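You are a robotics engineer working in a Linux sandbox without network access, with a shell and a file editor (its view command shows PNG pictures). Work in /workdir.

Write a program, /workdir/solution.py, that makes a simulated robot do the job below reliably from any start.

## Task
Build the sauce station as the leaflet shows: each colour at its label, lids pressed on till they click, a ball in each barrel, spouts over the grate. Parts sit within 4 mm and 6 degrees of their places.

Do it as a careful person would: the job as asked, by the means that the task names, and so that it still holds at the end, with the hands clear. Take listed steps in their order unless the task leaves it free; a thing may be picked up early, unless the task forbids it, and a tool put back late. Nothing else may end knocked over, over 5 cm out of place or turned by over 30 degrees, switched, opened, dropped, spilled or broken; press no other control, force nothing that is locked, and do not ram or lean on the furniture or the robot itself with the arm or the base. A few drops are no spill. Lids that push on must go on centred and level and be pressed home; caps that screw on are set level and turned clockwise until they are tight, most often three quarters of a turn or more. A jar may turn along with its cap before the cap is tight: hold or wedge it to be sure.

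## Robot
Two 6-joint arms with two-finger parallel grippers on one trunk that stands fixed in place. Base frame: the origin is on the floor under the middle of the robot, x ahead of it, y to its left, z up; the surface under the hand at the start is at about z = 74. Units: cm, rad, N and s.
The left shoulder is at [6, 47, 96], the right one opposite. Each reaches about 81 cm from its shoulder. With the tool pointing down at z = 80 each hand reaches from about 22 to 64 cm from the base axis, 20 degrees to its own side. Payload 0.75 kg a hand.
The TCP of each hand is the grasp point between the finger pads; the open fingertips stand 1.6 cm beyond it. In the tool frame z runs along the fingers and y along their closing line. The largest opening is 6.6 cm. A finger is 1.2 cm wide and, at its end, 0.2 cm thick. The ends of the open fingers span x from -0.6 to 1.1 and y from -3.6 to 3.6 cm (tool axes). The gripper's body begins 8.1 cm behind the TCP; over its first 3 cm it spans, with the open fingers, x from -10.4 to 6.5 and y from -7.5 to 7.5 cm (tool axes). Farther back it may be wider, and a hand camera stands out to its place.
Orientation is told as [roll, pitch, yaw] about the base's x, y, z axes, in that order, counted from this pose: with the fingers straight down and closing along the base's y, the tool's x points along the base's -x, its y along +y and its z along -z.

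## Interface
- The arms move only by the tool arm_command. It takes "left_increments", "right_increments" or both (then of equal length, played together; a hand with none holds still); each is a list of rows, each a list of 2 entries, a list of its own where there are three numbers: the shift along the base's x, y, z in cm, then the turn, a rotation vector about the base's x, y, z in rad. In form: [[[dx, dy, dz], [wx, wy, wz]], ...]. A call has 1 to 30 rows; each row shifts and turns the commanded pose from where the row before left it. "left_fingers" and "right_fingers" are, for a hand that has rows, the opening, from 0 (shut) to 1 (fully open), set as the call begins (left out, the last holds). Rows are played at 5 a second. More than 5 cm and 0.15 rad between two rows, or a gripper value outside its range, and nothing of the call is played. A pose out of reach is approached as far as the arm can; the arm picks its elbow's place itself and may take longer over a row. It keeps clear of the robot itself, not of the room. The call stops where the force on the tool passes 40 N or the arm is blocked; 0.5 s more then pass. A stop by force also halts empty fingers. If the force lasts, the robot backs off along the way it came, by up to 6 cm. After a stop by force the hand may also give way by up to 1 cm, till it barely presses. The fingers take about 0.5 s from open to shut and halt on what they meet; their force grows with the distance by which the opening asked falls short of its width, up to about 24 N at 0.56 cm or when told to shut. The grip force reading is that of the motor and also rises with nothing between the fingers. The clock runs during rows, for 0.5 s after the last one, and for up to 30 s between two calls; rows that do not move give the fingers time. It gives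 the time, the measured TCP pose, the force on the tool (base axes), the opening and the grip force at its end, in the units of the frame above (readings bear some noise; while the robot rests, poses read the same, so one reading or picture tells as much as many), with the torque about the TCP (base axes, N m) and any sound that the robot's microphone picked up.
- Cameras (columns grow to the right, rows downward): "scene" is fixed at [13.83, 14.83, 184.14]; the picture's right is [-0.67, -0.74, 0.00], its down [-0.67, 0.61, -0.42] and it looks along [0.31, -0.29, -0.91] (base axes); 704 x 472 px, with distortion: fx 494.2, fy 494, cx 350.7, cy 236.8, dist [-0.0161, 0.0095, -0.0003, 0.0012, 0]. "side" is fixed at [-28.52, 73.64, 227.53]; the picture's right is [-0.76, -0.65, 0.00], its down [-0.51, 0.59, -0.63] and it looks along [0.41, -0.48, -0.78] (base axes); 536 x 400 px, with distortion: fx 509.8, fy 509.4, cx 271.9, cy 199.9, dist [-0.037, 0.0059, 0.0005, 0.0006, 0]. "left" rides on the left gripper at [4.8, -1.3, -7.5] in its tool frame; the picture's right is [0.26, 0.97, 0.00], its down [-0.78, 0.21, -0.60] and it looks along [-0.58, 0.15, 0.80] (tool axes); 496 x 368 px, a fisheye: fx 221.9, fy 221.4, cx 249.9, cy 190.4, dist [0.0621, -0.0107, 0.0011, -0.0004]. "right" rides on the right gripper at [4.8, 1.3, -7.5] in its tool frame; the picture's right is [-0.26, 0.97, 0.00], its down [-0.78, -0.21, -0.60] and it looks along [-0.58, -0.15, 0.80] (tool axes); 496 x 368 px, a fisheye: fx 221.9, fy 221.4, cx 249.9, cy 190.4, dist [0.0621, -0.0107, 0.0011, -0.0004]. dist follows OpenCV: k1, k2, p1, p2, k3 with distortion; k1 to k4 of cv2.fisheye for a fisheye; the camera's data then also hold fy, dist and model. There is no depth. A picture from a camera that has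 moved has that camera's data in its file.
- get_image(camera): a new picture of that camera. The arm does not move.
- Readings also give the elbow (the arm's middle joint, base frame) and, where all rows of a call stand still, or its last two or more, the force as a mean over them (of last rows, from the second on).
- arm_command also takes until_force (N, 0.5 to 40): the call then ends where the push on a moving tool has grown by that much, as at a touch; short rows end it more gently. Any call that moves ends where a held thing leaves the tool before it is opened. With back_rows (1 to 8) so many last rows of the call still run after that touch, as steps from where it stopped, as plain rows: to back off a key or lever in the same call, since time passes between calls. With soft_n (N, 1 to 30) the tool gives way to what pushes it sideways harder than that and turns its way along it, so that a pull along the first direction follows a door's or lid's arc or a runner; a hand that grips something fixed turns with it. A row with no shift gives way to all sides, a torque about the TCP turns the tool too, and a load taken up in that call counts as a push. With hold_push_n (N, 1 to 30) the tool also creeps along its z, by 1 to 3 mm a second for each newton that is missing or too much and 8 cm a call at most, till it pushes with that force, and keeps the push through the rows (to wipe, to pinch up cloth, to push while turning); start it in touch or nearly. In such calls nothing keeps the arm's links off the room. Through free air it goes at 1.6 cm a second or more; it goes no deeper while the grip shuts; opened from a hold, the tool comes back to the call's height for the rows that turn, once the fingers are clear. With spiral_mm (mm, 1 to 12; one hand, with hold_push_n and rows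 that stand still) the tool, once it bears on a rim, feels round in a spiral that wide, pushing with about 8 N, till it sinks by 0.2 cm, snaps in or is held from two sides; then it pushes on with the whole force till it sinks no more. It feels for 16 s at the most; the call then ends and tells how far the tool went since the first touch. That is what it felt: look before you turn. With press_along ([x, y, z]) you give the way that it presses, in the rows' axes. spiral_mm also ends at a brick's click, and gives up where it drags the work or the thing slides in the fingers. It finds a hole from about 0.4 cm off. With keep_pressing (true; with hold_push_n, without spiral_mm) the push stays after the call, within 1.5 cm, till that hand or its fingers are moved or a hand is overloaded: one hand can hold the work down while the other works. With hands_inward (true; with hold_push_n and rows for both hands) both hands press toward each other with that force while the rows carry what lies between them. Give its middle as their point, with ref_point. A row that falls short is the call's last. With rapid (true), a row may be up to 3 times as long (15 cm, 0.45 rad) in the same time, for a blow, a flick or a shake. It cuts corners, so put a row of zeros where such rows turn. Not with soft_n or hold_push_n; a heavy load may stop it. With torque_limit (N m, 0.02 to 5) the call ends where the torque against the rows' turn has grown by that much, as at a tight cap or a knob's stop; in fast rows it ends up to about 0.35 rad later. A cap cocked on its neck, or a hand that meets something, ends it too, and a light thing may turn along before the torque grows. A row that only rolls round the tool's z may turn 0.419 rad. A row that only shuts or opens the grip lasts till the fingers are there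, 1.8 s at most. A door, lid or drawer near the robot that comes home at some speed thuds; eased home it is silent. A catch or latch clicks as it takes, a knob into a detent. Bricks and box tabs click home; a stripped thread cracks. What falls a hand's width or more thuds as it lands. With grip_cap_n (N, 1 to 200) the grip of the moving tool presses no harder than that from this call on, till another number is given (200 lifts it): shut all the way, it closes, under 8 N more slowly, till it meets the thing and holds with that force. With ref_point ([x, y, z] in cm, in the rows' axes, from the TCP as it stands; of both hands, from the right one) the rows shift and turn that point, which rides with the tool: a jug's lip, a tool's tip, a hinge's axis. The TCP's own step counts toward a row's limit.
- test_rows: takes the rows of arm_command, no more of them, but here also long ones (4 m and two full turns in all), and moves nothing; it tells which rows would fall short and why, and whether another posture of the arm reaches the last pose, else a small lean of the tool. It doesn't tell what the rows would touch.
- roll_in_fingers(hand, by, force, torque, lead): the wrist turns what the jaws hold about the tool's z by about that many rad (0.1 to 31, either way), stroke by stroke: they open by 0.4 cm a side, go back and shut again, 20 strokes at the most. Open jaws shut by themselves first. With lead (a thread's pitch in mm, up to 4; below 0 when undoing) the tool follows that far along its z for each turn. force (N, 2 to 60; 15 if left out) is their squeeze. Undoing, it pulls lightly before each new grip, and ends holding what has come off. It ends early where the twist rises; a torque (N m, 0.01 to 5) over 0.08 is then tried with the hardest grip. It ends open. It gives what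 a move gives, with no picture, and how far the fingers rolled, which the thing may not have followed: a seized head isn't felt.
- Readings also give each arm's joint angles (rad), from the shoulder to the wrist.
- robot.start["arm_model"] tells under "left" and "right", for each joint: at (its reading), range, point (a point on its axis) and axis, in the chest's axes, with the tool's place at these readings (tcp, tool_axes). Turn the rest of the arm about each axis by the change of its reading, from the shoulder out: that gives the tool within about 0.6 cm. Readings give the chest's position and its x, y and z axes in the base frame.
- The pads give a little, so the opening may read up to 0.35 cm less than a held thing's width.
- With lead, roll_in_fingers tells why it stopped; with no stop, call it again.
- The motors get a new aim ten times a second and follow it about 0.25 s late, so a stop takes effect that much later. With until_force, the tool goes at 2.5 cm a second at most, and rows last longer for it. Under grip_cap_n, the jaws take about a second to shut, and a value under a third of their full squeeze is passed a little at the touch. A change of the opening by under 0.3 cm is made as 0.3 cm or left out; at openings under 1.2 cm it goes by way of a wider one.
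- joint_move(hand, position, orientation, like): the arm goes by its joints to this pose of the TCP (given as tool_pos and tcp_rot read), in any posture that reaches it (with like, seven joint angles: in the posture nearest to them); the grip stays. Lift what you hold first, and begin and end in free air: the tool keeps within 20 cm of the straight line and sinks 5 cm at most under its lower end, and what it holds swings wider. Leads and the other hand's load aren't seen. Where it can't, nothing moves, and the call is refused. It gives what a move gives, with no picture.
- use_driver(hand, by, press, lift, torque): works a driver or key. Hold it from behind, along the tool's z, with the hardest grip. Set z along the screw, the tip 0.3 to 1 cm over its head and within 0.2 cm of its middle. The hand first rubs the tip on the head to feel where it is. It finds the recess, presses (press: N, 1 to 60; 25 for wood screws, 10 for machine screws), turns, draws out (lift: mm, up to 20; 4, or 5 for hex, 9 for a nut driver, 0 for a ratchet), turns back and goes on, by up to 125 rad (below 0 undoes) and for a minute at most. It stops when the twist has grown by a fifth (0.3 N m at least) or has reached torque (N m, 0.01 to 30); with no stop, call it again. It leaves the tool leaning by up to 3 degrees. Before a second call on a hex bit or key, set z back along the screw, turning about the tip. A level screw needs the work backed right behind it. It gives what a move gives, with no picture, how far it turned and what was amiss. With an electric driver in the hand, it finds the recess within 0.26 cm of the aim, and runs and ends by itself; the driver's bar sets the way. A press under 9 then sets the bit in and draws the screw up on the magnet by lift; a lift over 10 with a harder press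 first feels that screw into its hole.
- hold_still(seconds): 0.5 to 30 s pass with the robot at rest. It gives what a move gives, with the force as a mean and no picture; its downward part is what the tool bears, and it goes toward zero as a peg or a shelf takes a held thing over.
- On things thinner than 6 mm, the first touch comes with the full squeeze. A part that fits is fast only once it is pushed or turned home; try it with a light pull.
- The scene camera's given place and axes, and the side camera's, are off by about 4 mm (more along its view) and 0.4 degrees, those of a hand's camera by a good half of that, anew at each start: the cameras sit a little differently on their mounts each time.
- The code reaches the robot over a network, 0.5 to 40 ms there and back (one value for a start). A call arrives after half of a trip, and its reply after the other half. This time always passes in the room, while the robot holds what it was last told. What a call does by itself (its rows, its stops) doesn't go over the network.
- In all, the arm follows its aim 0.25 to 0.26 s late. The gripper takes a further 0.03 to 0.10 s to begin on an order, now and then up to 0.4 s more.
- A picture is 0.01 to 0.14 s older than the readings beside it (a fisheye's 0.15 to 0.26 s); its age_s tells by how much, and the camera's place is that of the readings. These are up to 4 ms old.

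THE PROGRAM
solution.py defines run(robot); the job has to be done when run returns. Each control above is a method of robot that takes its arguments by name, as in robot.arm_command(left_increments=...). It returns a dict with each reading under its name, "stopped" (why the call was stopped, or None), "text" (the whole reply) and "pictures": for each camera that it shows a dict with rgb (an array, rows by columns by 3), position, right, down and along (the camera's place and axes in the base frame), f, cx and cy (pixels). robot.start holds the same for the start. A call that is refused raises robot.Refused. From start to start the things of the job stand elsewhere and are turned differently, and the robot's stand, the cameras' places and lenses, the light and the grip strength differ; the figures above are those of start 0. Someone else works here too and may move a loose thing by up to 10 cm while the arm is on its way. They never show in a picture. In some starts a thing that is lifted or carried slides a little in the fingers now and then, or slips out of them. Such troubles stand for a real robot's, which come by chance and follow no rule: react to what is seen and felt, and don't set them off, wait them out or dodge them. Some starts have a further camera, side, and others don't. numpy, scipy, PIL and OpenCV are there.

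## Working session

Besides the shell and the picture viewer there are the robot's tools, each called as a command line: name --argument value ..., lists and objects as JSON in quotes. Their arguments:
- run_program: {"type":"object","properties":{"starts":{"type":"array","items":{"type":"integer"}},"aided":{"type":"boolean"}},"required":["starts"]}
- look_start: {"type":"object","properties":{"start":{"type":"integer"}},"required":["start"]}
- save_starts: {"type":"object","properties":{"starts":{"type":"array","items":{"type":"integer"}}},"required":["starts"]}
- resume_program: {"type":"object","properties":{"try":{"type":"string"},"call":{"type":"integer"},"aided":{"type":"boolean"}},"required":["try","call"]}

Start 0 reads:
time: 0.0
left_tool_pos: [28.93, -1.12, 97.2]
left_tcp_rot: [0.014, 0.007, -0.002]
left_force: [0.7, 0.1, 0.3]
left_moment: [0.0, -0.03, 0.0]
left_gripper_width: 6.6
left_finger_force: 0.0
left_joint angles: [1.126, 0.689, 0.0, 0.82, 0.0, 1.648, 1.124]
left_elbow: [16.2, 25.6, 115.4]
right_tool_pos: [43.22, -40.82, 101.06]
right_tcp_rot: [-0.004, 0.011, 0.001]
right_force: [0.3, 0.1, -0.3]
right_moment: [-0.02, 0.02, 0.02]
right_gripper_width: 6.6
right_finger_force: 0.0
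right_joint angles: [0.164, 0.077, 0.0, 1.641, -0.002, 1.435, 0.162]
right_elbow: [14.11, -45.58, 125.5]
chest position: [-0.01, -0.0, 96.0]
chest axes: [[1.0, 0.0, 0.0], [0.0, 1.0, 0.0], [0.0, 0.0, 1.0]]
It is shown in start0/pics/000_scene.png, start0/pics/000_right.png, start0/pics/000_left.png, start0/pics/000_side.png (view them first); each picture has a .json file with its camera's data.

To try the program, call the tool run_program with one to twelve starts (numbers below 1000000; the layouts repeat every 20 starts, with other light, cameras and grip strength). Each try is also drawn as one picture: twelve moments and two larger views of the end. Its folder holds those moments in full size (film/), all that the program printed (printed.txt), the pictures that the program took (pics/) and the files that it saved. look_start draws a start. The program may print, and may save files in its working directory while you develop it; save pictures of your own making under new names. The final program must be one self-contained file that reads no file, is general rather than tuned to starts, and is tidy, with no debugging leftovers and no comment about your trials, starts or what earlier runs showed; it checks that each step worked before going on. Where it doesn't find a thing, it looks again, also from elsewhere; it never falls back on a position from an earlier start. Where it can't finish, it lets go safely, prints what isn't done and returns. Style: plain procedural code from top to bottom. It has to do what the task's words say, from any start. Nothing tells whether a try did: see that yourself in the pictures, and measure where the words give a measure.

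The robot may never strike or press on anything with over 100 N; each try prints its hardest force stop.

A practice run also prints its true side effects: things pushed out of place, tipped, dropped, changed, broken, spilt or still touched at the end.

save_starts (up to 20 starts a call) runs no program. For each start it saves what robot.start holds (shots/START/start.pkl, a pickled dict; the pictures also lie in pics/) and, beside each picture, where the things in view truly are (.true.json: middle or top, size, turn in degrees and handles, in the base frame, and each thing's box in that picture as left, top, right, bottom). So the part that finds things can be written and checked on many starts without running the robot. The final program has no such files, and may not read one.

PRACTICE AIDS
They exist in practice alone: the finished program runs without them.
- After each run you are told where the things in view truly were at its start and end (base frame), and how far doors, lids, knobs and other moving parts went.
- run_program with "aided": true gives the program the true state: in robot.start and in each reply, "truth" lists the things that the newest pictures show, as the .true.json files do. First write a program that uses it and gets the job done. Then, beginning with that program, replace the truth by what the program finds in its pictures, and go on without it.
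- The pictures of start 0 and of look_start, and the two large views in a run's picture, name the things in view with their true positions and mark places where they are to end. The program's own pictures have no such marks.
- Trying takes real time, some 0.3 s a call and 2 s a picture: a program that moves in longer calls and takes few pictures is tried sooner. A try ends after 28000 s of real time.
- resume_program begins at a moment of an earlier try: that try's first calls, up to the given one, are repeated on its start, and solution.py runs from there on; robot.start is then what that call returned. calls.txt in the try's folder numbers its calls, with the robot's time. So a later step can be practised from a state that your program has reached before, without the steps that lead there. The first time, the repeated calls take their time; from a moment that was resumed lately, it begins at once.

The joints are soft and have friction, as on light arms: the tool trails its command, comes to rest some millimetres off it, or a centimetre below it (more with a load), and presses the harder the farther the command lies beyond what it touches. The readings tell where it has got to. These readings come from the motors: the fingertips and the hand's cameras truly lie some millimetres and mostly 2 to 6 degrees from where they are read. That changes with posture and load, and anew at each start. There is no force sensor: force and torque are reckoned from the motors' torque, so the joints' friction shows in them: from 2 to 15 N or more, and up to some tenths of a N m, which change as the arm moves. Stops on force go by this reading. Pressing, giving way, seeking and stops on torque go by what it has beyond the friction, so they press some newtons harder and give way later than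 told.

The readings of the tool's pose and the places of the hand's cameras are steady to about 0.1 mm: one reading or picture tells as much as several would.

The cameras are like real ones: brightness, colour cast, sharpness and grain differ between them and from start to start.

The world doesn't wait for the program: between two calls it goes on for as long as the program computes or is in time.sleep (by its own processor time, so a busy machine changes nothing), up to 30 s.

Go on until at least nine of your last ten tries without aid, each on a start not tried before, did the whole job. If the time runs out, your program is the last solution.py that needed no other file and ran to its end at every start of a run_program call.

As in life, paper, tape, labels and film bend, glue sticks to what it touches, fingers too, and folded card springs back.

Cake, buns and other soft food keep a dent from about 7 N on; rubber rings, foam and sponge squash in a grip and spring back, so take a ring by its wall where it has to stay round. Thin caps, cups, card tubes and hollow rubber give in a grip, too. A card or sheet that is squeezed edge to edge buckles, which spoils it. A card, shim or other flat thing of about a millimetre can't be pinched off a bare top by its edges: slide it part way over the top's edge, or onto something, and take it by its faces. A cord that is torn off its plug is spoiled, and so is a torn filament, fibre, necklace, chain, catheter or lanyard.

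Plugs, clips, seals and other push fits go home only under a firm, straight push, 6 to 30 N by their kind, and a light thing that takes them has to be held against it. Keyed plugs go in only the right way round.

```bash
cd /workdir; ls -laR . | head -60; cat start0/pics/*.json; nproc; free -g; python3 -V
```

```text
.:
total 16
drwxr-xr-x  4 agent agent 4096 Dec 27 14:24 .
drwxr-xr-x 22 root  root  4096 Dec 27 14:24 ..
drwxr-xr-x  2 agent agent 4096 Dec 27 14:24 pics
drwxr-xr-x  3 agent agent 4096 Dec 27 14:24 start0

./pics:
total 8
drwxr-xr-x 2 agent agent 4096 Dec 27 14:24 .
drwxr-xr-x 4 agent agent 4096 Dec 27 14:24 ..

./start0:
total 12
drwxr-xr-x 3 agent agent 4096 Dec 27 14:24 .
drwxr-xr-x 4 agent agent 4096 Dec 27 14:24 ..
drwxr-xr-x 2 agent agent 4096 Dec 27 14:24 pics

./start0/pics:
total 1248
drwxr-xr-x 2 agent agent   4096 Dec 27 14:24 .
drwxr-xr-x 3 agent agent   4096 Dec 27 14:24 ..
-rw-r--r-- 1 agent agent    272 Jan  1  1970 000_left.json
-rw-r--r-- 1 agent agent 268404 Jan  1  1970 000_left.png
-rw-r--r-- 1 agent agent    276 Jan  1  1970 000_right.json
-rw-r--r-- 1 agent agent 241856 Jan  1  1970 000_right.png
-rw-r--r-- 1 agent agent    276 Jan  1  1970 000_scene.json
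-rw-r--r-- 1 agent agent 448229 Jan  1  1970 000_scene.png
-rw-r--r-- 1 agent agent    275 Jan  1  1970 000_side.json
-rw-r--r-- 1 agent agent 283442 Jan  1  1970 000_side.png
{"position": [24.2, -2.47, 104.61], "right": [-0.2556, 0.9667, 0.0146], "down": [0.7797, 0.1972, 0.5943], "along": [0.5716, 0.1633, -0.8041], "f": 221.9, "cx": 249.9, "cy": 190.4, "fy": 221.4, "dist": [0.0621, -0.0107, 0.0011, -0.0004], "model": "fisheye", "age_s": 0.162}{"position": [38.54, -39.46, 108.54], "right": [0.2534, 0.9674, -0.0063], "down": [0.7826, -0.2012, 0.5892], "along": [0.5687, -0.1541, -0.8079], "f": 221.9, "cx": 249.9, "cy": 190.4, "fy": 221.4, "dist": [0.0621, -0.0107, 0.0011, -0.0004], "model": "fisheye", "age_s": 0.172}{"position": [13.83, 14.83, 184.14], "right": [-0.6746, -0.7382, 0.0], "down": [-0.6686, 0.6111, -0.4237], "along": [0.3128, -0.2859, -0.9058], "f": 494.2, "cx": 350.7, "cy": 236.8, "fy": 494.0, "dist": [-0.0161, 0.0095, -0.0003, 0.0012, 0], "model": "radial", "age_s": 0.055}{"position": [-28.52, 73.64, 227.53], "right": [-0.7586, -0.6515, 0.0], "down": [-0.5061, 0.5893, -0.6297], "along": [0.4103, -0.4777, -0.7768], "f": 509.8, "cx": 271.9, "cy": 199.9, "fy": 509.4, "dist": [-0.037, 0.0059, 0.0005, 0.0006, 0], "model": "radial", "age_s": 0.084}2
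               total        used        free      shared  buff/cache   available
Mem:               3           0           3           0           0           3
Swap:              0           0           0
Python 3.13.15
```

View /workdir/start0/pics/000_scene.png

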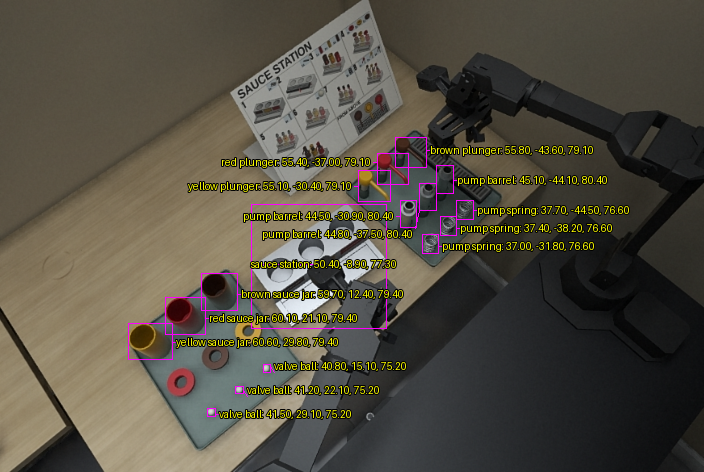

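View /workdir/start0/pics/000_right.png

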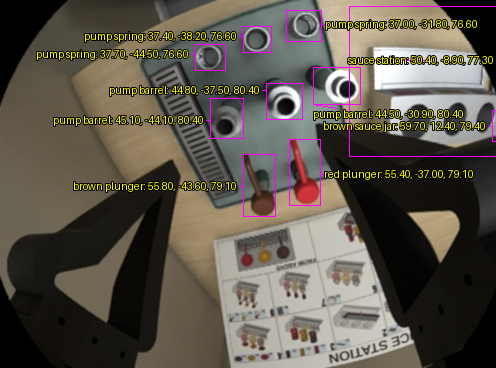

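View /workdir/start0/pics/000_left.png

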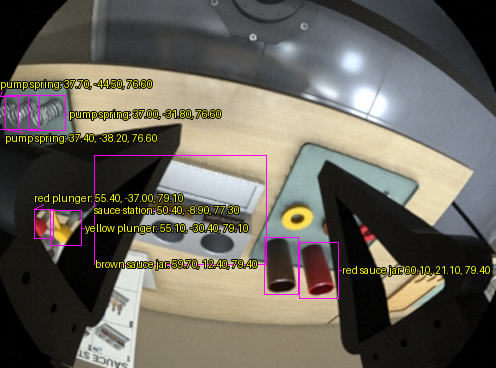

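View /workdir/start0/pics/000_side.png

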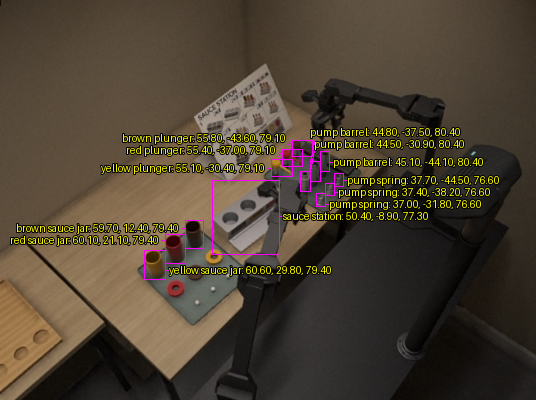

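save_starts --starts '[0,1,2,3,4,5,6,7,8,9,10,11,12,13,14,15,16,17,18,19]'

```text
shots/0: start.pkl, pics/000_scene.true.json, pics/000_right.true.json, pics/000_left.true.json, pics/000_side.true.json
shots/1: start.pkl, pics/000_scene.true.json, pics/000_right.true.json, pics/000_left.true.json, pics/000_side.true.json
shots/2: start.pkl, pics/000_scene.true.json, pics/000_right.true.json, pics/000_left.true.json, pics/000_side.true.json
shots/3: start.pkl, pics/000_scene.true.json, pics/000_right.true.json, pics/000_left.true.json, pics/000_side.true.json
shots/4: start.pkl, pics/000_scene.true.json, pics/000_right.true.json, pics/000_left.true.json, pics/000_side.true.json
shots/5: start.pkl, pics/000_scene.true.json, pics/000_right.true.json, pics/000_left.true.json, pics/000_side.true.json
shots/6: start.pkl, pics/000_scene.true.json, pics/000_right.true.json, pics/000_left.true.json, pics/000_side.true.json
shots/7: start.pkl, pics/000_scene.true.json, pics/000_right.true.json, pics/000_left.true.json, pics/000_side.true.json
shots/8: start.pkl, pics/000_scene.true.json, pics/000_right.true.json, pics/000_left.true.json, pics/000_side.true.json
shots/9: start.pkl, pics/000_scene.true.json, pics/000_right.true.json, pics/000_left.true.json, pics/000_side.true.json
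shots/10: start.pkl, pics/000_scene.true.json, pics/000_right.true.json, pics/000_left.true.json, pics/000_side.true.json
shots/11: start.pkl, pics/000_scene.true.json, pics/000_right.true.json, pics/000_left.true.json, pics/000_side.true.json
shots/12: start.pkl, pics/000_scene.true.json, pics/000_right.true.json, pics/000_left.true.json, pics/000_side.true.json
shots/13: start.pkl, pics/000_scene.true.json, pics/000_right.true.json, pics/000_left.true.json, pics/000_side.true.json
shots/14: start.pkl, pics/000_scene.true.json, pics/000_right.true.json, pics/000_left.true.json, pics/000_side.true.json
shots/15: start.pkl, pics/000_scene.true.json, pics/000_right.true.json, pics/000_left.true.json, pics/000_side.true.json
shots/16: start.pkl, pics/000_scene.true.json, pics/000_right.true.json, pics/000_left.true.json, pics/000_side.true.json
shots/17: start.pkl, pics/000_scene.true.json, pics/000_right.true.json, pics/000_left.true.json, pics/000_side.true.json
shots/18: start.pkl, pics/000_scene.true.json, pics/000_right.true.json, pics/000_left.true.json, pics/000_side.true.json
shots/19: start.pkl, pics/000_scene.true.json, pics/000_right.true.json, pics/000_left.true.json, pics/000_side.true.json
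```

```bash
cd /workdir; ls -R shots/0; cat shots/0/pics/000_scene.true.json; echo; python3 -c "
import pickle,pprint
d=pickle.load(open('shots/0/start.pkl','rb'))
for k,v in d.items():
    if k=='pictures':
        for c,p in v.items(): print(c,{a:(b if a!='rgb' else b.shape) for a,b in p.items()})
    else: print(k, v)
"; pip list 2>/dev/null
```

```text
shots/0:
pics
start.pkl

shots/0/pics:
000_left.json
000_left.png
000_left.true.json
000_right.json
000_right.png
000_right.true.json
000_scene.json
000_scene.png
000_scene.true.json
000_side.json
000_side.png
000_side.true.json
{"time_s": 0.0, "things": [{"name": "sauce station", "centre": [50.4, -8.9, 77.3], "size": [27.0, 15.3, 6.6], "yaw": -95.0, "tilt": 0, "foot_top_z": [74.0, 80.6], "box": [251, 204, 386, 328]}, {"name": "brown sauce jar", "centre": [59.7, 12.4, 79.4], "size": [5.5, 5.5, 10.0], "yaw": -93.0, "tilt": 0, "foot_top_z": [74.4, 84.4], "box": [201, 273, 237, 310]}, {"name": "pump barrel", "centre": [44.5, -30.9, 80.4], "size": [3.6, 3.6, 12.0], "yaw": -87.0, "tilt": 0, "foot_top_z": [74.4, 86.4], "box": [400, 200, 416, 227]}, {"name": "valve ball", "centre": [41.5, 29.1, 75.2], "size": [1.5, 1.5, 1.5], "yaw": -93.0, "tilt": 0, "foot_top_z": [74.5, 76.0], "box": [207, 408, 215, 416]}, {"name": "pump spring", "centre": [37.0, -31.8, 76.6], "size": [3.4, 3.4, 4.5], "yaw": -87.0, "tilt": 0, "foot_top_z": [74.4, 78.9], "box": [422, 234, 438, 253]}, {"name": "brown plunger", "centre": [55.8, -43.6, 79.1], "size": [3.6, 9.7, 9.5], "yaw": -87.0, "tilt": 2, "foot_top_z": [74.2, 84.0], "box": [395, 137, 426, 167]}, {"name": "yellow sauce jar", "centre": [60.6, 29.8, 79.4], "size": [5.5, 5.5, 10.0], "yaw": -93.0, "tilt": 0, "foot_top_z": [74.4, 84.4], "box": [128, 323, 172, 359]}, {"name": "pump barrel", "centre":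 [44.8, -37.5, 80.4], "size": [3.6, 3.6, 12.0], "yaw": -87.0, "tilt": 0, "foot_top_z": [74.4, 86.4], "box": [419, 183, 436, 210]}, {"name": "valve ball", "centre": [41.2, 22.1, 75.2], "size": [1.5, 1.5, 1.5], "yaw": -93.0, "tilt": 0, "foot_top_z": [74.5, 76.0], "box": [235, 386, 243, 393]}, {"name": "pump spring", "centre": [37.4, -38.2, 76.6], "size": [3.4, 3.4, 4.5], "yaw": -87.0, "tilt": 0, "foot_top_z": [74.4, 78.9], "box": [440, 216, 456, 235]}, {"name": "yellow plunger", "centre": [55.1, -30.4, 79.1], "size": [3.6, 9.7, 9.5], "yaw": -87.0, "tilt": 2, "foot_top_z": [74.2, 84.0], "box": [358, 170, 390, 201]}, {"name": "red sauce jar", "centre": [60.1, 21.1, 79.4], "size": [5.5, 5.5, 10.0], "yaw": -93.0, "tilt": 0, "foot_top_z": [74.4, 84.4], "box": [165, 297, 205, 334]}, {"name": "pump barrel", "centre": [45.1, -44.1, 80.4], "size": [3.6, 3.6, 12.0], "yaw": -87.0, "tilt": 0, "foot_top_z": [74.4, 86.4], "box": [436, 165, 453, 193]}, {"name": "valve ball", "centre": [40.8, 15.1, 75.2], "size": [1.5, 1.5, 1.5], "yaw": -93.0, "tilt": 0, "foot_top_z": [74.5, 76.0], "box": [263, 364, 270, 372]}, {"name": "pump spring", "centre": [37.7, -44.5, 76.6], "size": [3.4, 3.4, 4.5], "yaw": -87.0, "tilt": 0, "foot_top_z": [74.4, 78.9], "box": [456, 200, 473, 219]}, {"name": "red plunger", "centre": [55.4, -37.0, 79.1], "size": [3.6, 9.7, 9.5], "yaw": -87.0, "tilt": 2, "foot_top_z": [74.2, 84.0], "box": [377, 153, 408, 184]}]}
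stopped None
text time: 0.0
left_tool_pos: [28.93, -1.12, 97.2]
left_tcp_rot: [0.014, 0.007, -0.002]
left_force: [0.7, 0.1, 0.3]
left_moment: [0.0, -0.03, 0.0]
left_gripper_width: 6.6
left_finger_force: 0.0
left_joint angles: [1.126, 0.689, 0.0, 0.82, 0.0, 1.648, 1.124]
left_elbow: [16.2, 25.6, 115.4]
right_tool_pos: [43.22, -40.82, 101.06]
right_tcp_rot: [-0.004, 0.011, 0.001]
right_force: [0.3, 0.1, -0.3]
right_moment: [-0.02, 0.02, 0.02]
right_gripper_width: 6.6
right_finger_force: 0.0
right_joint angles: [0.164, 0.077, 0.0, 1.641, -0.002, 1.435, 0.162]
right_elbow: [14.11, -45.58, 125.5]
chest position: [-0.01, -0.0, 96.0]
chest axes: [[1.0, 0.0, 0.0], [0.0, 1.0, 0.0], [0.0, 0.0, 1.0]]
time 0.0
left_tool_pos [28.93, -1.12, 97.2]
left_tcp_rot [0.014, 0.007, -0.002]
left_force [0.7, 0.1, 0.3]
left_moment [0.0, -0.03, 0.0]
left_gripper_width 6.6
left_finger_force 0.0
left_joint angles [1.126, 0.689, 0.0, 0.82, 0.0, 1.648, 1.124]
left_elbow [16.2, 25.6, 115.4]
right_tool_pos [43.22, -40.82, 101.06]
right_tcp_rot [-0.004, 0.011, 0.001]
right_force [0.3, 0.1, -0.3]
right_moment [-0.02, 0.02, 0.02]
right_gripper_width 6.6
right_finger_force 0.0
right_joint angles [0.164, 0.077, 0.0, 1.641, -0.002, 1.435, 0.162]
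right_elbow [14.11, -45.58, 125.5]
chest position [-0.01, -0.0, 96.0]
chest axes [[1.0, 0.0, 0.0], [0.0, 1.0, 0.0], [0.0, 0.0, 1.0]]
scene {'position': array([ 13.83,  14.83, 184.14]), 'right': array([-0.6746, -0.7382,  0.    ]), 'down': array([-0.6686,  0.6111, -0.4237]), 'along': array([ 0.3128, -0.2859, -0.9058]), 'f': 494.2, 'cx': 350.7, 'cy': 236.8, 'fy': 494.0, 'dist': array([-0.0161,  0.0095, -0.0003,  0.0012,  0.    ]), 'model': 'radial', 'age_s': 0.055, 'rgb': (472, 704, 3)}
right {'position': array([ 38.54, -39.46, 108.54]), 'right': array([ 0.2534,  0.9674, -0.0063]), 'down': array([ 0.7826, -0.2012,  0.5892]), 'along': array([ 0.5687, -0.1541, -0.8079]), 'f': 221.9, 'cx': 249.9, 'cy': 190.4, 'fy': 221.4, 'dist': array([ 0.0621, -0.0107,  0.0011, -0.0004]), 'model': 'fisheye', 'age_s': 0.172, 'rgb': (368, 496, 3)}
left {'position': array([ 24.2 ,  -2.47, 104.61]), 'right': array([-0.2556,  0.9667,  0.0146]), 'down': array([0.7797, 0.1972, 0.5943]), 'along': array([ 0.5716,  0.1633, -0.8041]), 'f': 221.9, 'cx': 249.9, 'cy': 190.4, 'fy': 221.4, 'dist': array([ 0.0621, -0.0107,  0.0011, -0.0004]), 'model': 'fisheye', 'age_s': 0.162, 'rgb': (368, 496, 3)}
side {'position': array([-28.52,  73.64, 227.53]), 'right': array([-0.7586, -0.6515,  0.    ]), 'down': array([-0.5061,  0.5893, -0.6297]), 'along': array([ 0.4103, -0.4777, -0.7768]), 'f': 509.8, 'cx': 271.9, 'cy': 199.9, 'fy': 509.4, 'dist': array([-0.037 ,  0.0059,  0.0005,  0.0006,  0.    ]), 'model': 'radial', 'age_s': 0.084, 'rgb': (400, 536, 3)}
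arm_model {'left': {'at': [1.12609, 0.68923, 0.0, 0.82118, 0.00035, 1.64707, 1.12364], 'range': [[-3.05433, 3.05433], [-1.81514, 1.22173], [0.0, 0.0], [0.03491, 3.10669], [-3.05433, 3.05433], [-1.8326, 2.19911], [-3.05433, 3.05433]], 'point': [[6.0, 47.0, -4.8], [6.0, 47.0, 0.0], [6.0, 47.0, 0.0], [16.18, 25.63, 19.36], [24.77, 7.61, 20.57], [29.07, -1.41, 21.17], [28.99, -1.26, 10.7]], 'axis': [[0.0, 0.0, -1.0], [0.9027, 0.4302, 0.0], [0.0, 0.0, 0.0], [0.9027, 0.4302, 0.0], [-0.4294, 0.9011, -0.0603], [0.9027, 0.4302, -0.0003], [0.0071, -0.0143, 0.9999]], 'slides': [False, False, False, False, False, False, False], 'tcp': [28.93, -1.12, 1.2], 'tool_axes': [[-1.0, 0.0016, 0.0063], [0.0017, 0.9999, 0.0143], [-0.0063, 0.0143, -0.9999]]}, 'right': {'at': [0.16493, 0.07714, 0.0, 1.64113, -0.00105, 1.43449, 0.16249], 'range': [[-3.05433, 3.05433], [-1.81514, 1.22173], [0.0, 0.0], [0.03491, 3.10669], [-3.05433, 3.05433], [-1.8326, 2.19911], [-3.05433, 3.05433]], 'point': [[6.0, -47.0, -4.81], [6.0, -47.0, 0.0], [6.0, -47.0, 0.0], [14.14, -45.65, 29.45], [33.65, -42.4, 26.51], [43.41, -40.78, 25.04], [43.29, -40.81, 14.57]], 'axis': [[0.0, 0.0, 1.0], [-0.1641, 0.9864, 0.0], [0.0, 0.0, 0.0], [-0.1641, 0.9864, 0.0], [0.9757, 0.1623, -0.147], [-0.1643, 0.9864, -0.0011], [-0.011, -0.0029, -0.9999]], 'slides': [False, False, False, False, False, False, False], 'tcp': [43.2, -40.83, 5.07], 'tool_axes': [[-0.9999, -0.0017, 0.0102], [-0.0017, 1.0, -0.0029], [-0.0102, -0.0029, -0.9999]]}}
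```

```bash
cd /workdir; python3 -c "
import json,glob,pickle
for s in range(20):
    things={}
    for f in glob.glob(f'shots/{s}/pics/*.true.json'):
        for t in json.load(open(f))['things']:
            things[(t['name'],tuple(t['centre']))]=t
    d=pickle.load(open(f'shots/{s}/start.pkl','rb'))
    print('== start',s, d['left_tool_pos'],d['right_tool_pos'],list(d['pictures']), d['chest position'], d['pictures']['scene']['position'], d['pictures']['scene']['along'], d['pictures']['scene']['rgb'].shape, d['pictures']['left']['rgb'].shape)
    for k in sorted(things):
        t=things[k]; print('  ',t['name'],t['centre'],t['size'],t['yaw'],t['foot_top_z'])
" > /tmp/all.txt; head -100 /tmp/all.txt; grep == /tmp/all.txt; python3 -c "import numpy, scipy, cv2, PIL; print(numpy.__version__, scipy.__version__, cv2.__version__, PIL.__version__)"; python3 -c "import torch" ; python3 -c "import matplotlib"; python3 -c "import numba"; which gcc g++ cc
```

```text
== start 0 [28.93, -1.12, 97.2] [43.22, -40.82, 101.06] ['scene', 'right', 'left', 'side'] [-0.01, -0.0, 96.0] [ 13.83  14.83 184.14] [ 0.3128 -0.2859 -0.9058] (472, 704, 3) (368, 496, 3)
   brown plunger [55.8, -43.6, 79.1] [3.6, 9.7, 9.5] -87.0 [74.2, 84.0]
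   brown sauce jar [59.7, 12.4, 79.4] [5.5, 5.5, 10.0] -93.0 [74.4, 84.4]
   pump barrel [44.5, -30.9, 80.4] [3.6, 3.6, 12.0] -87.0 [74.4, 86.4]
   pump barrel [44.8, -37.5, 80.4] [3.6, 3.6, 12.0] -87.0 [74.4, 86.4]
   pump barrel [45.1, -44.1, 80.4] [3.6, 3.6, 12.0] -87.0 [74.4, 86.4]
   pump spring [37.0, -31.8, 76.6] [3.4, 3.4, 4.5] -87.0 [74.4, 78.9]
   pump spring [37.4, -38.2, 76.6] [3.4, 3.4, 4.5] -87.0 [74.4, 78.9]
   pump spring [37.7, -44.5, 76.6] [3.4, 3.4, 4.5] -87.0 [74.4, 78.9]
   red plunger [55.4, -37.0, 79.1] [3.6, 9.7, 9.5] -87.0 [74.2, 84.0]
   red sauce jar [60.1, 21.1, 79.4] [5.5, 5.5, 10.0] -93.0 [74.4, 84.4]
   sauce station [50.4, -8.9, 77.3] [27.0, 15.3, 6.6] -95.0 [74.0, 80.6]
   valve ball [40.8, 15.1, 75.2] [1.5, 1.5, 1.5] -93.0 [74.5, 76.0]
   valve ball [41.2, 22.1, 75.2] [1.5, 1.5, 1.5] -93.0 [74.5, 76.0]
   valve ball [41.5, 29.1, 75.2] [1.5, 1.5, 1.5] -93.0 [74.5, 76.0]
   yellow plunger [55.1, -30.4, 79.1] [3.6, 9.7, 9.5] -87.0 [74.2, 84.0]
   yellow sauce jar [60.6, 29.8, 79.4] [5.5, 5.5, 10.0] -93.0 [74.4, 84.4]
== start 1 [35.4, 1.31, 97.21] [38.88, -40.2, 107.54] ['scene', 'right', 'left', 'side'] [-0.0, -0.0, 96.0] [ 19.17  18.69 184.37] [ 0.1689 -0.2323 -0.9579] (472, 704, 3) (368, 496, 3)
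   brown plunger [52.0, -37.3, 79.1] [3.6, 9.7, 9.5] -87.0 [74.2, 84.0]
   brown sauce jar [53.8, 17.5, 79.4] [5.5, 5.5, 10.0] -90.0 [74.4, 84.4]
   pump barrel [40.7, -24.7, 80.4] [3.6, 3.6, 12.0] -87.0 [74.4, 86.4]
   pump barrel [41.0, -31.3, 80.4] [3.6, 3.6, 12.0] -87.0 [74.4, 86.4]
   pump barrel [41.4, -37.9, 80.4] [3.6, 3.6, 12.0] -87.0 [74.4, 86.4]
   pump spring [33.2, -25.7, 76.6] [3.4, 3.4, 4.5] -87.0 [74.4, 78.9]
   pump spring [33.5, -32.1, 76.6] [3.4, 3.4, 4.5] -87.0 [74.4, 78.9]
   pump spring [33.9, -38.4, 76.6] [3.4, 3.4, 4.5] -87.0 [74.4, 78.9]
   red plunger [51.6, -30.7, 79.1] [3.6, 9.7, 9.5] -87.0 [74.2, 84.0]
   red sauce jar [53.8, 26.2, 79.4] [5.5, 5.5, 10.0] -90.0 [74.4, 84.4]
   sauce station [43.6, -4.4, 77.3] [27.0, 15.3, 6.6] -88.0 [74.0, 80.6]
   valve ball [34.8, 19.2, 75.2] [1.5, 1.5, 1.5] -90.0 [74.5, 76.0]
   valve ball [34.8, 26.2, 75.2] [1.5, 1.5, 1.5] -90.0 [74.5, 76.0]
   valve ball [34.8, 33.2, 75.2] [1.5, 1.5, 1.5] -90.0 [74.5, 76.0]
   yellow plunger [51.3, -24.1, 79.1] [3.6, 9.7, 9.5] -87.0 [74.2, 84.0]
   yellow sauce jar [53.8, 34.9, 79.4] [5.5, 5.5, 10.0] -90.0 [74.4, 84.4]
== start 2 [35.29, 2.69, 100.82] [43.72, -40.34, 106.5] ['scene', 'right', 'left', 'side'] [-0.01, 0.0, 96.01] [ 25.57  -9.91 191.98] [ 0.1922 -0.028  -0.981 ] (472, 704, 3) (368, 496, 3)
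   brown plunger [59.2, -40.8, 79.1] [3.6, 9.7, 9.5] -92.0 [74.2, 84.0]
   brown sauce jar [58.8, 12.5, 79.4] [5.5, 5.5, 10.0] -90.0 [74.4, 84.4]
   pump barrel [48.5, -40.5, 80.4] [3.6, 3.6, 12.0] -92.0 [74.4, 86.4]
   pump barrel [48.8, -33.9, 80.4] [3.6, 3.6, 12.0] -92.0 [74.4, 86.4]
   pump barrel [49.0, -27.3, 80.4] [3.6, 3.6, 12.0] -92.0 [74.4, 86.4]
   pump spring [41.1, -40.3, 76.6] [3.4, 3.4, 4.5] -92.0 [74.4, 78.9]
   pump spring [41.3, -33.9, 76.6] [3.4, 3.4, 4.5] -92.0 [74.4, 78.9]
   pump spring [41.5, -27.5, 76.6] [3.4, 3.4, 4.5] -92.0 [74.4, 78.9]
   red plunger [59.4, -34.2, 79.1] [3.6, 9.7, 9.5] -92.0 [74.2, 84.0]
   red sauce jar [58.8, 21.2, 79.4] [5.5, 5.5, 10.0] -90.0 [74.4, 84.4]
   sauce station [54.0, -8.5, 77.3] [27.0, 15.3, 6.6] -150.0 [74.0, 80.6]
   valve ball [39.8, 14.2, 75.2] [1.5, 1.5, 1.5] -90.0 [74.5, 76.0]
   valve ball [39.8, 21.2, 75.2] [1.5, 1.5, 1.5] -90.0 [74.5, 76.0]
   valve ball [39.8, 28.2, 75.2] [1.5, 1.5, 1.5] -90.0 [74.5, 76.0]
   yellow plunger [59.6, -27.7, 79.1] [3.6, 9.7, 9.5] -92.0 [74.2, 84.0]
   yellow sauce jar [58.8, 29.9, 79.4] [5.5, 5.5, 10.0] -90.0 [74.4, 84.4]
== start 3 [28.77, 3.81, 105.04] [44.65, -35.25, 102.37] ['scene', 'right', 'left', 'side'] [0.0, 0.01, 96.0] [ 34.13   0.91 186.51] [ 0.088  -0.0319 -0.9956] (472, 704, 3) (368, 496, 3)
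   brown plunger [55.6, -37.6, 79.1] [3.6, 9.7, 9.5] -90.0 [74.2, 84.0]
   brown sauce jar [60.5, 18.4, 79.4] [5.5, 5.5, 10.0] -90.0 [74.4, 84.4]
   pump barrel [44.9, -24.5, 80.4] [3.6, 3.6, 12.0] -90.0 [74.4, 86.4]
   pump barrel [45.0, -37.7, 80.4] [3.6, 3.6, 12.0] -90.0 [74.4, 86.4]
   pump barrel [45.0, -31.1, 80.4] [3.6, 3.6, 12.0] -90.0 [74.4, 86.4]
   pump spring [37.4, -25.0, 76.6] [3.4, 3.4, 4.5] -90.0 [74.4, 78.9]
   pump spring [37.5, -37.8, 76.6] [3.4, 3.4, 4.5] -90.0 [74.4, 78.9]
   pump spring [37.5, -31.4, 76.6] [3.4, 3.4, 4.5] -90.0 [74.4, 78.9]
   red plunger [55.6, -31.0, 79.1] [3.6, 9.7, 9.5] -90.0 [74.2, 84.0]
   red sauce jar [60.5, 27.1, 79.4] [5.5, 5.5, 10.0] -90.0 [74.4, 84.4]
   sauce station [53.5, -4.0, 77.3] [27.0, 15.3, 6.6] 84.0 [74.0, 80.6]
   valve ball [41.5, 20.1, 75.2] [1.5, 1.5, 1.5] -90.0 [74.5, 76.0]
   valve ball [41.5, 27.1, 75.2] [1.5, 1.5, 1.5] -90.0 [74.5, 76.0]
   valve ball [41.5, 34.1, 75.2] [1.5, 1.5, 1.5] -90.0 [74.5, 76.0]
   yellow plunger [55.5, -24.4, 79.1] [3.6, 9.7, 9.5] -90.0 [74.2, 84.0]
   yellow sauce jar [60.5, 35.8, 79.4] [5.5, 5.5, 10.0] -90.0 [74.4, 84.4]
== start 4 [35.4, 0.12, 97.25] [46.24, -36.62, 100.93] ['scene', 'right', 'left', 'side'] [0.0, 0.0, 95.99] [ -1.22  -3.77 214.94] [ 0.3533 -0.0034 -0.9355] (472, 704, 3) (368, 496, 3)
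   brown plunger [57.3, -40.4, 79.1] [3.6, 9.7, 9.5] -95.0 [74.2, 84.0]
   brown sauce jar [61.9, 17.9, 79.4] [5.5, 5.5, 10.0] -89.0 [74.4, 84.4]
   pump barrel [46.7, -39.4, 80.4] [3.6, 3.6, 12.0] -95.0 [74.4, 86.4]
   pump barrel [47.4, -32.8, 80.4] [3.6, 3.6, 12.0] -95.0 [74.4, 86.4]
   pump barrel [48.0, -26.2, 80.4] [3.6, 3.6, 12.0] -95.0 [74.4, 86.4]
   pump spring [39.3, -38.8, 76.6] [3.4, 3.4, 4.5] -95.0 [74.4, 78.9]
   pump spring [39.9, -32.4, 76.6] [3.4, 3.4, 4.5] -95.0 [74.4, 78.9]
   pump spring [40.4, -26.0, 76.6] [3.4, 3.4, 4.5] -95.0 [74.4, 78.9]
   red plunger [57.9, -33.8, 79.1] [3.6, 9.7, 9.5] -95.0 [74.2, 84.0]
   red sauce jar [61.8, 26.6, 79.4] [5.5, 5.5, 10.0] -89.0 [74.4, 84.4]
   sauce station [56.3, -4.6, 77.3] [27.0, 15.3, 6.6] 91.0 [74.0, 80.6]
   valve ball [42.7, 33.4, 75.2] [1.5, 1.5, 1.5] -89.0 [74.5, 76.0]
   valve ball [42.8, 26.4, 75.2] [1.5, 1.5, 1.5] -89.0 [74.5, 76.0]
   valve ball [42.9, 19.4, 75.2] [1.5, 1.5, 1.5] -89.0 [74.5, 76.0]
   yellow plunger [58.5, -27.2, 79.1] [3.6, 9.7, 9.5] -95.0 [74.2, 84.0]
   yellow sauce jar [61.7, 35.3, 79.4] [5.5, 5.5, 10.0] -89.0 [74.4, 84.4]
== start 5 [35.01, 5.09, 97.23] [34.8, -23.25, 103.79] ['scene', 'right', 'left', 'side'] [0.01, 0.0, 96.02] [ 40.29   4.89 187.22] [ 0.1342 -0.0483 -0.9898] (472, 704, 3) (368, 496, 3)
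   brown plunger [66.0, -34.4, 79.1] [3.6, 9.7, 9.5] -88.0 [74.2, 84.0]
   brown sauce jar [66.8, 18.2, 79.4] [5.5, 5.5, 10.0] -89.0 [74.4, 84.4]
   pump barrel [55.1, -21.5, 80.4] [3.6, 3.6, 12.0] -88.0 [74.4, 86.4]
   pump barrel [55.2, -28.1, 80.4] [3.6, 3.6, 12.0] -88.0 [74.4, 86.4]
   pump barrel [55.4, -34.7, 80.4] [3.6, 3.6, 12.0] -88.0 [74.4, 86.4]
   pump spring [47.6, -22.2, 76.6] [3.4, 3.4, 4.5] -88.0 [74.4, 78.9]
   pump spring [47.7, -28.6, 76.6] [3.4, 3.4, 4.5] -88.0 [74.4, 78.9]
   pump spring [47.9, -35.0, 76.6] [3.4, 3.4, 4.5] -88.0 [74.4, 78.9]
   red plunger [65.9, -27.8, 79.1] [3.6, 9.7, 9.5] -88.0 [74.2, 84.0]
   red sauce jar [66.6, 26.9, 79.4] [5.5, 5.5, 10.0] -89.0 [74.4, 84.4]
   sauce station [57.2, -2.6, 77.3] [27.0, 15.3, 6.6] -90.0 [74.0, 80.6]
   valve ball [47.5, 33.6, 75.2] [1.5, 1.5, 1.5] -89.0 [74.5, 76.0]
   valve ball [47.6, 26.6, 75.2] [1.5, 1.5, 1.5] -89.0 [74.5, 76.0]
   valve ball [47.8, 19.6, 75.2] [1.5, 1.5, 1.5] -89.0 [74.5, 76.0]
== start 0 [28.93, -1.12, 97.2] [43.22, -40.82, 101.06] ['scene', 'right', 'left', 'side'] [-0.01, -0.0, 96.0] [ 13.83  14.83 184.14] [ 0.3128 -0.2859 -0.9058] (472, 704, 3) (368, 496, 3)
== start 1 [35.4, 1.31, 97.21] [38.88, -40.2, 107.54] ['scene', 'right', 'left', 'side'] [-0.0, -0.0, 96.0] [ 19.17  18.69 184.37] [ 0.1689 -0.2323 -0.9579] (472, 704, 3) (368, 496, 3)
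== start 2 [35.29, 2.69, 100.82] [43.72, -40.34, 106.5] ['scene', 'right', 'left', 'side'] [-0.01, 0.0, 96.01] [ 25.57  -9.91 191.98] [ 0.1922 -0.028  -0.981 ] (472, 704, 3) (368, 496, 3)
== start 3 [28.77, 3.81, 105.04] [44.65, -35.25, 102.37] ['scene', 'right', 'left', 'side'] [0.0, 0.01, 96.0] [ 34.13   0.91 186.51] [ 0.088  -0.0319 -0.9956] (472, 704, 3) (368, 496, 3)
== start 4 [35.4, 0.12, 97.25] [46.24, -36.62, 100.93] ['scene', 'right', 'left', 'side'] [0.0, 0.0, 95.99] [ -1.22  -3.77 214.94] [ 0.3533 -0.0034 -0.9355] (472, 704, 3) (368, 496, 3)
== start 5 [35.01, 5.09, 97.23] [34.8, -23.25, 103.79] ['scene', 'right', 'left', 'side'] [0.01, 0.0, 96.02] [ 40.29   4.89 187.22] [ 0.1342 -0.0483 -0.9898] (472, 704, 3) (368, 496, 3)
== start 6 [35.29, 3.12, 101.9] [31.49, -39.15, 105.76] ['scene', 'right', 'left', 'side'] [-0.01, 0.01, 95.98] [ 28.29  -5.76 186.15] [ 0.1623 -0.0728 -0.9841] (472, 704, 3) (368, 496, 3)
== start 7 [35.35, 1.17, 100.12] [36.66, -32.39, 104.16] ['scene', 'right', 'left', 'side'] [0.01, 0.0, 95.99] [ 70.98 -19.08 228.89] [-0.1619  0.0499 -0.9855] (472, 704, 3) (368, 496, 3)
== start 8 [28.75, 3.9, 105.0] [36.05, -28.74, 110.53] ['scene', 'right', 'left', 'side'] [-0.0, 0.01, 96.01] [ 35.94  15.04 186.98] [ 0.0353 -0.2037 -0.9784] (472, 704, 3) (368, 496, 3)
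== start 9 [28.95, -1.35, 97.25] [29.44, -39.72, 101.07] ['scene', 'right', 'left', 'side'] [-0.02, 0.0, 95.99] [ 29.49  13.9  182.33] [ 0.0626 -0.2947 -0.9535] (472, 704, 3) (368, 496, 3)
== start 10 [29.02, -0.29, 103.67] [45.08, -37.41, 100.98] ['scene', 'right', 'left', 'side'] [-0.01, -0.01, 96.01] [ 26.88  -2.65 188.75] [ 0.124  -0.0209 -0.9921] (472, 704, 3) (368, 496, 3)
== start 11 [28.86, -1.93, 97.19] [42.2, -42.87, 103.4] ['scene', 'right', 'left', 'side'] [0.0, -0.01, 96.01] [ 51.49 -12.97 187.49] [-0.0594  0.0574 -0.9966] (472, 704, 3) (368, 496, 3)
== start 12 [34.94, 5.43, 97.26] [37.3, -31.57, 101.61] ['scene', 'right', 'left', 'side'] [0.02, -0.01, 95.99] [ 15.75  17.32 180.4 ] [ 0.3145 -0.2474 -0.9165] (472, 704, 3) (368, 496, 3)
== start 13 [28.81, -2.81, 97.29] [36.07, -46.98, 102.9] ['scene', 'right', 'left', 'side'] [-0.01, -0.0, 96.01] [ 22.71  15.79 180.63] [ 0.0824 -0.282  -0.9559] (472, 704, 3) (368, 496, 3)
== start 14 [35.42, -0.28, 97.32] [33.03, -25.69, 110.57] ['scene', 'right', 'left', 'side'] [0.01, 0.01, 96.01] [ 27.67  24.9  185.72] [ 0.0727 -0.302  -0.9505] (472, 704, 3) (368, 496, 3)
== start 15 [35.36, 1.82, 97.28] [39.75, -38.6, 104.72] ['scene', 'right', 'left', 'side'] [0.0, 0.0, 96.0] [ 22.15  -8.69 188.58] [ 0.198   0.0077 -0.9802] (472, 704, 3) (368, 496, 3)
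== start 16 [34.81, 6.38, 97.37] [37.69, -28.69, 102.25] ['scene', 'right', 'left', 'side'] [0.0, 0.01, 96.01] [ 15.27  24.46 184.52] [ 0.2205 -0.2836 -0.9333] (472, 704, 3) (368, 496, 3)
== start 17 [34.99, 5.28, 97.38] [32.35, -32.85, 107.75] ['scene', 'right', 'left', 'side'] [-0.02, 0.0, 96.01] [  9.38  12.6  183.76] [ 0.2852 -0.1877 -0.9399] (472, 704, 3) (368, 496, 3)
== start 18 [28.63, -4.32, 97.27] [32.48, -45.45, 103.21] ['scene', 'right', 'left', 'side'] [0.02, 0.0, 96.0] [ 21.74   7.76 189.49] [ 0.1088 -0.1826 -0.9772] (472, 704, 3) (368, 496, 3)
== start 19 [35.1, 4.43, 97.33] [35.42, -30.15, 110.55] ['scene', 'right', 'left', 'side'] [0.0, 0.0, 96.0] [ 26.4   16.84 186.14] [ 0.1957 -0.2616 -0.9451] (472, 704, 3) (368, 496, 3)
2.3.5 1.16.1 4.12.0 12.3.0Traceback (most recent call last):
  File "<string>", line 1, in <module>
    import torch
ModuleNotFoundError: No module named 'torch'
Traceback (most recent call last):
  File "<string>", line 1, in <module>
    import matplotlib
ModuleNotFoundError: No module named 'matplotlib'
Traceback (most recent call last):
  File "<string>", line 1, in <module>
    import numba
ModuleNotFoundError: No module named 'numba'
which: no gcc in (/usr/local/sbin:/usr/local/bin:/usr/sbin:/usr/bin:/sbin:/bin)
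which: no g++ in (/usr/local/sbin:/usr/local/bin:/usr/sbin:/usr/bin:/sbin:/bin)
which: no cc in (/usr/local/sbin:/usr/local/bin:/usr/sbin:/usr/bin:/sbin:/bin)
```

```bash
cd /workdir; mkdir -p tmp; python3 -c "
import cv2,numpy as np
for k in range(0,20,4):
    ims=[cv2.resize(cv2.imread(f'shots/{s}/pics/000_scene.png'),(704,472)) for s in range(k,k+4)]
    cv2.imwrite(f'tmp/sc{k}.png',np.vstack([np.hstack(ims[:2]),np.hstack(ims[2:])]))
"
```

```text
(no output)
```

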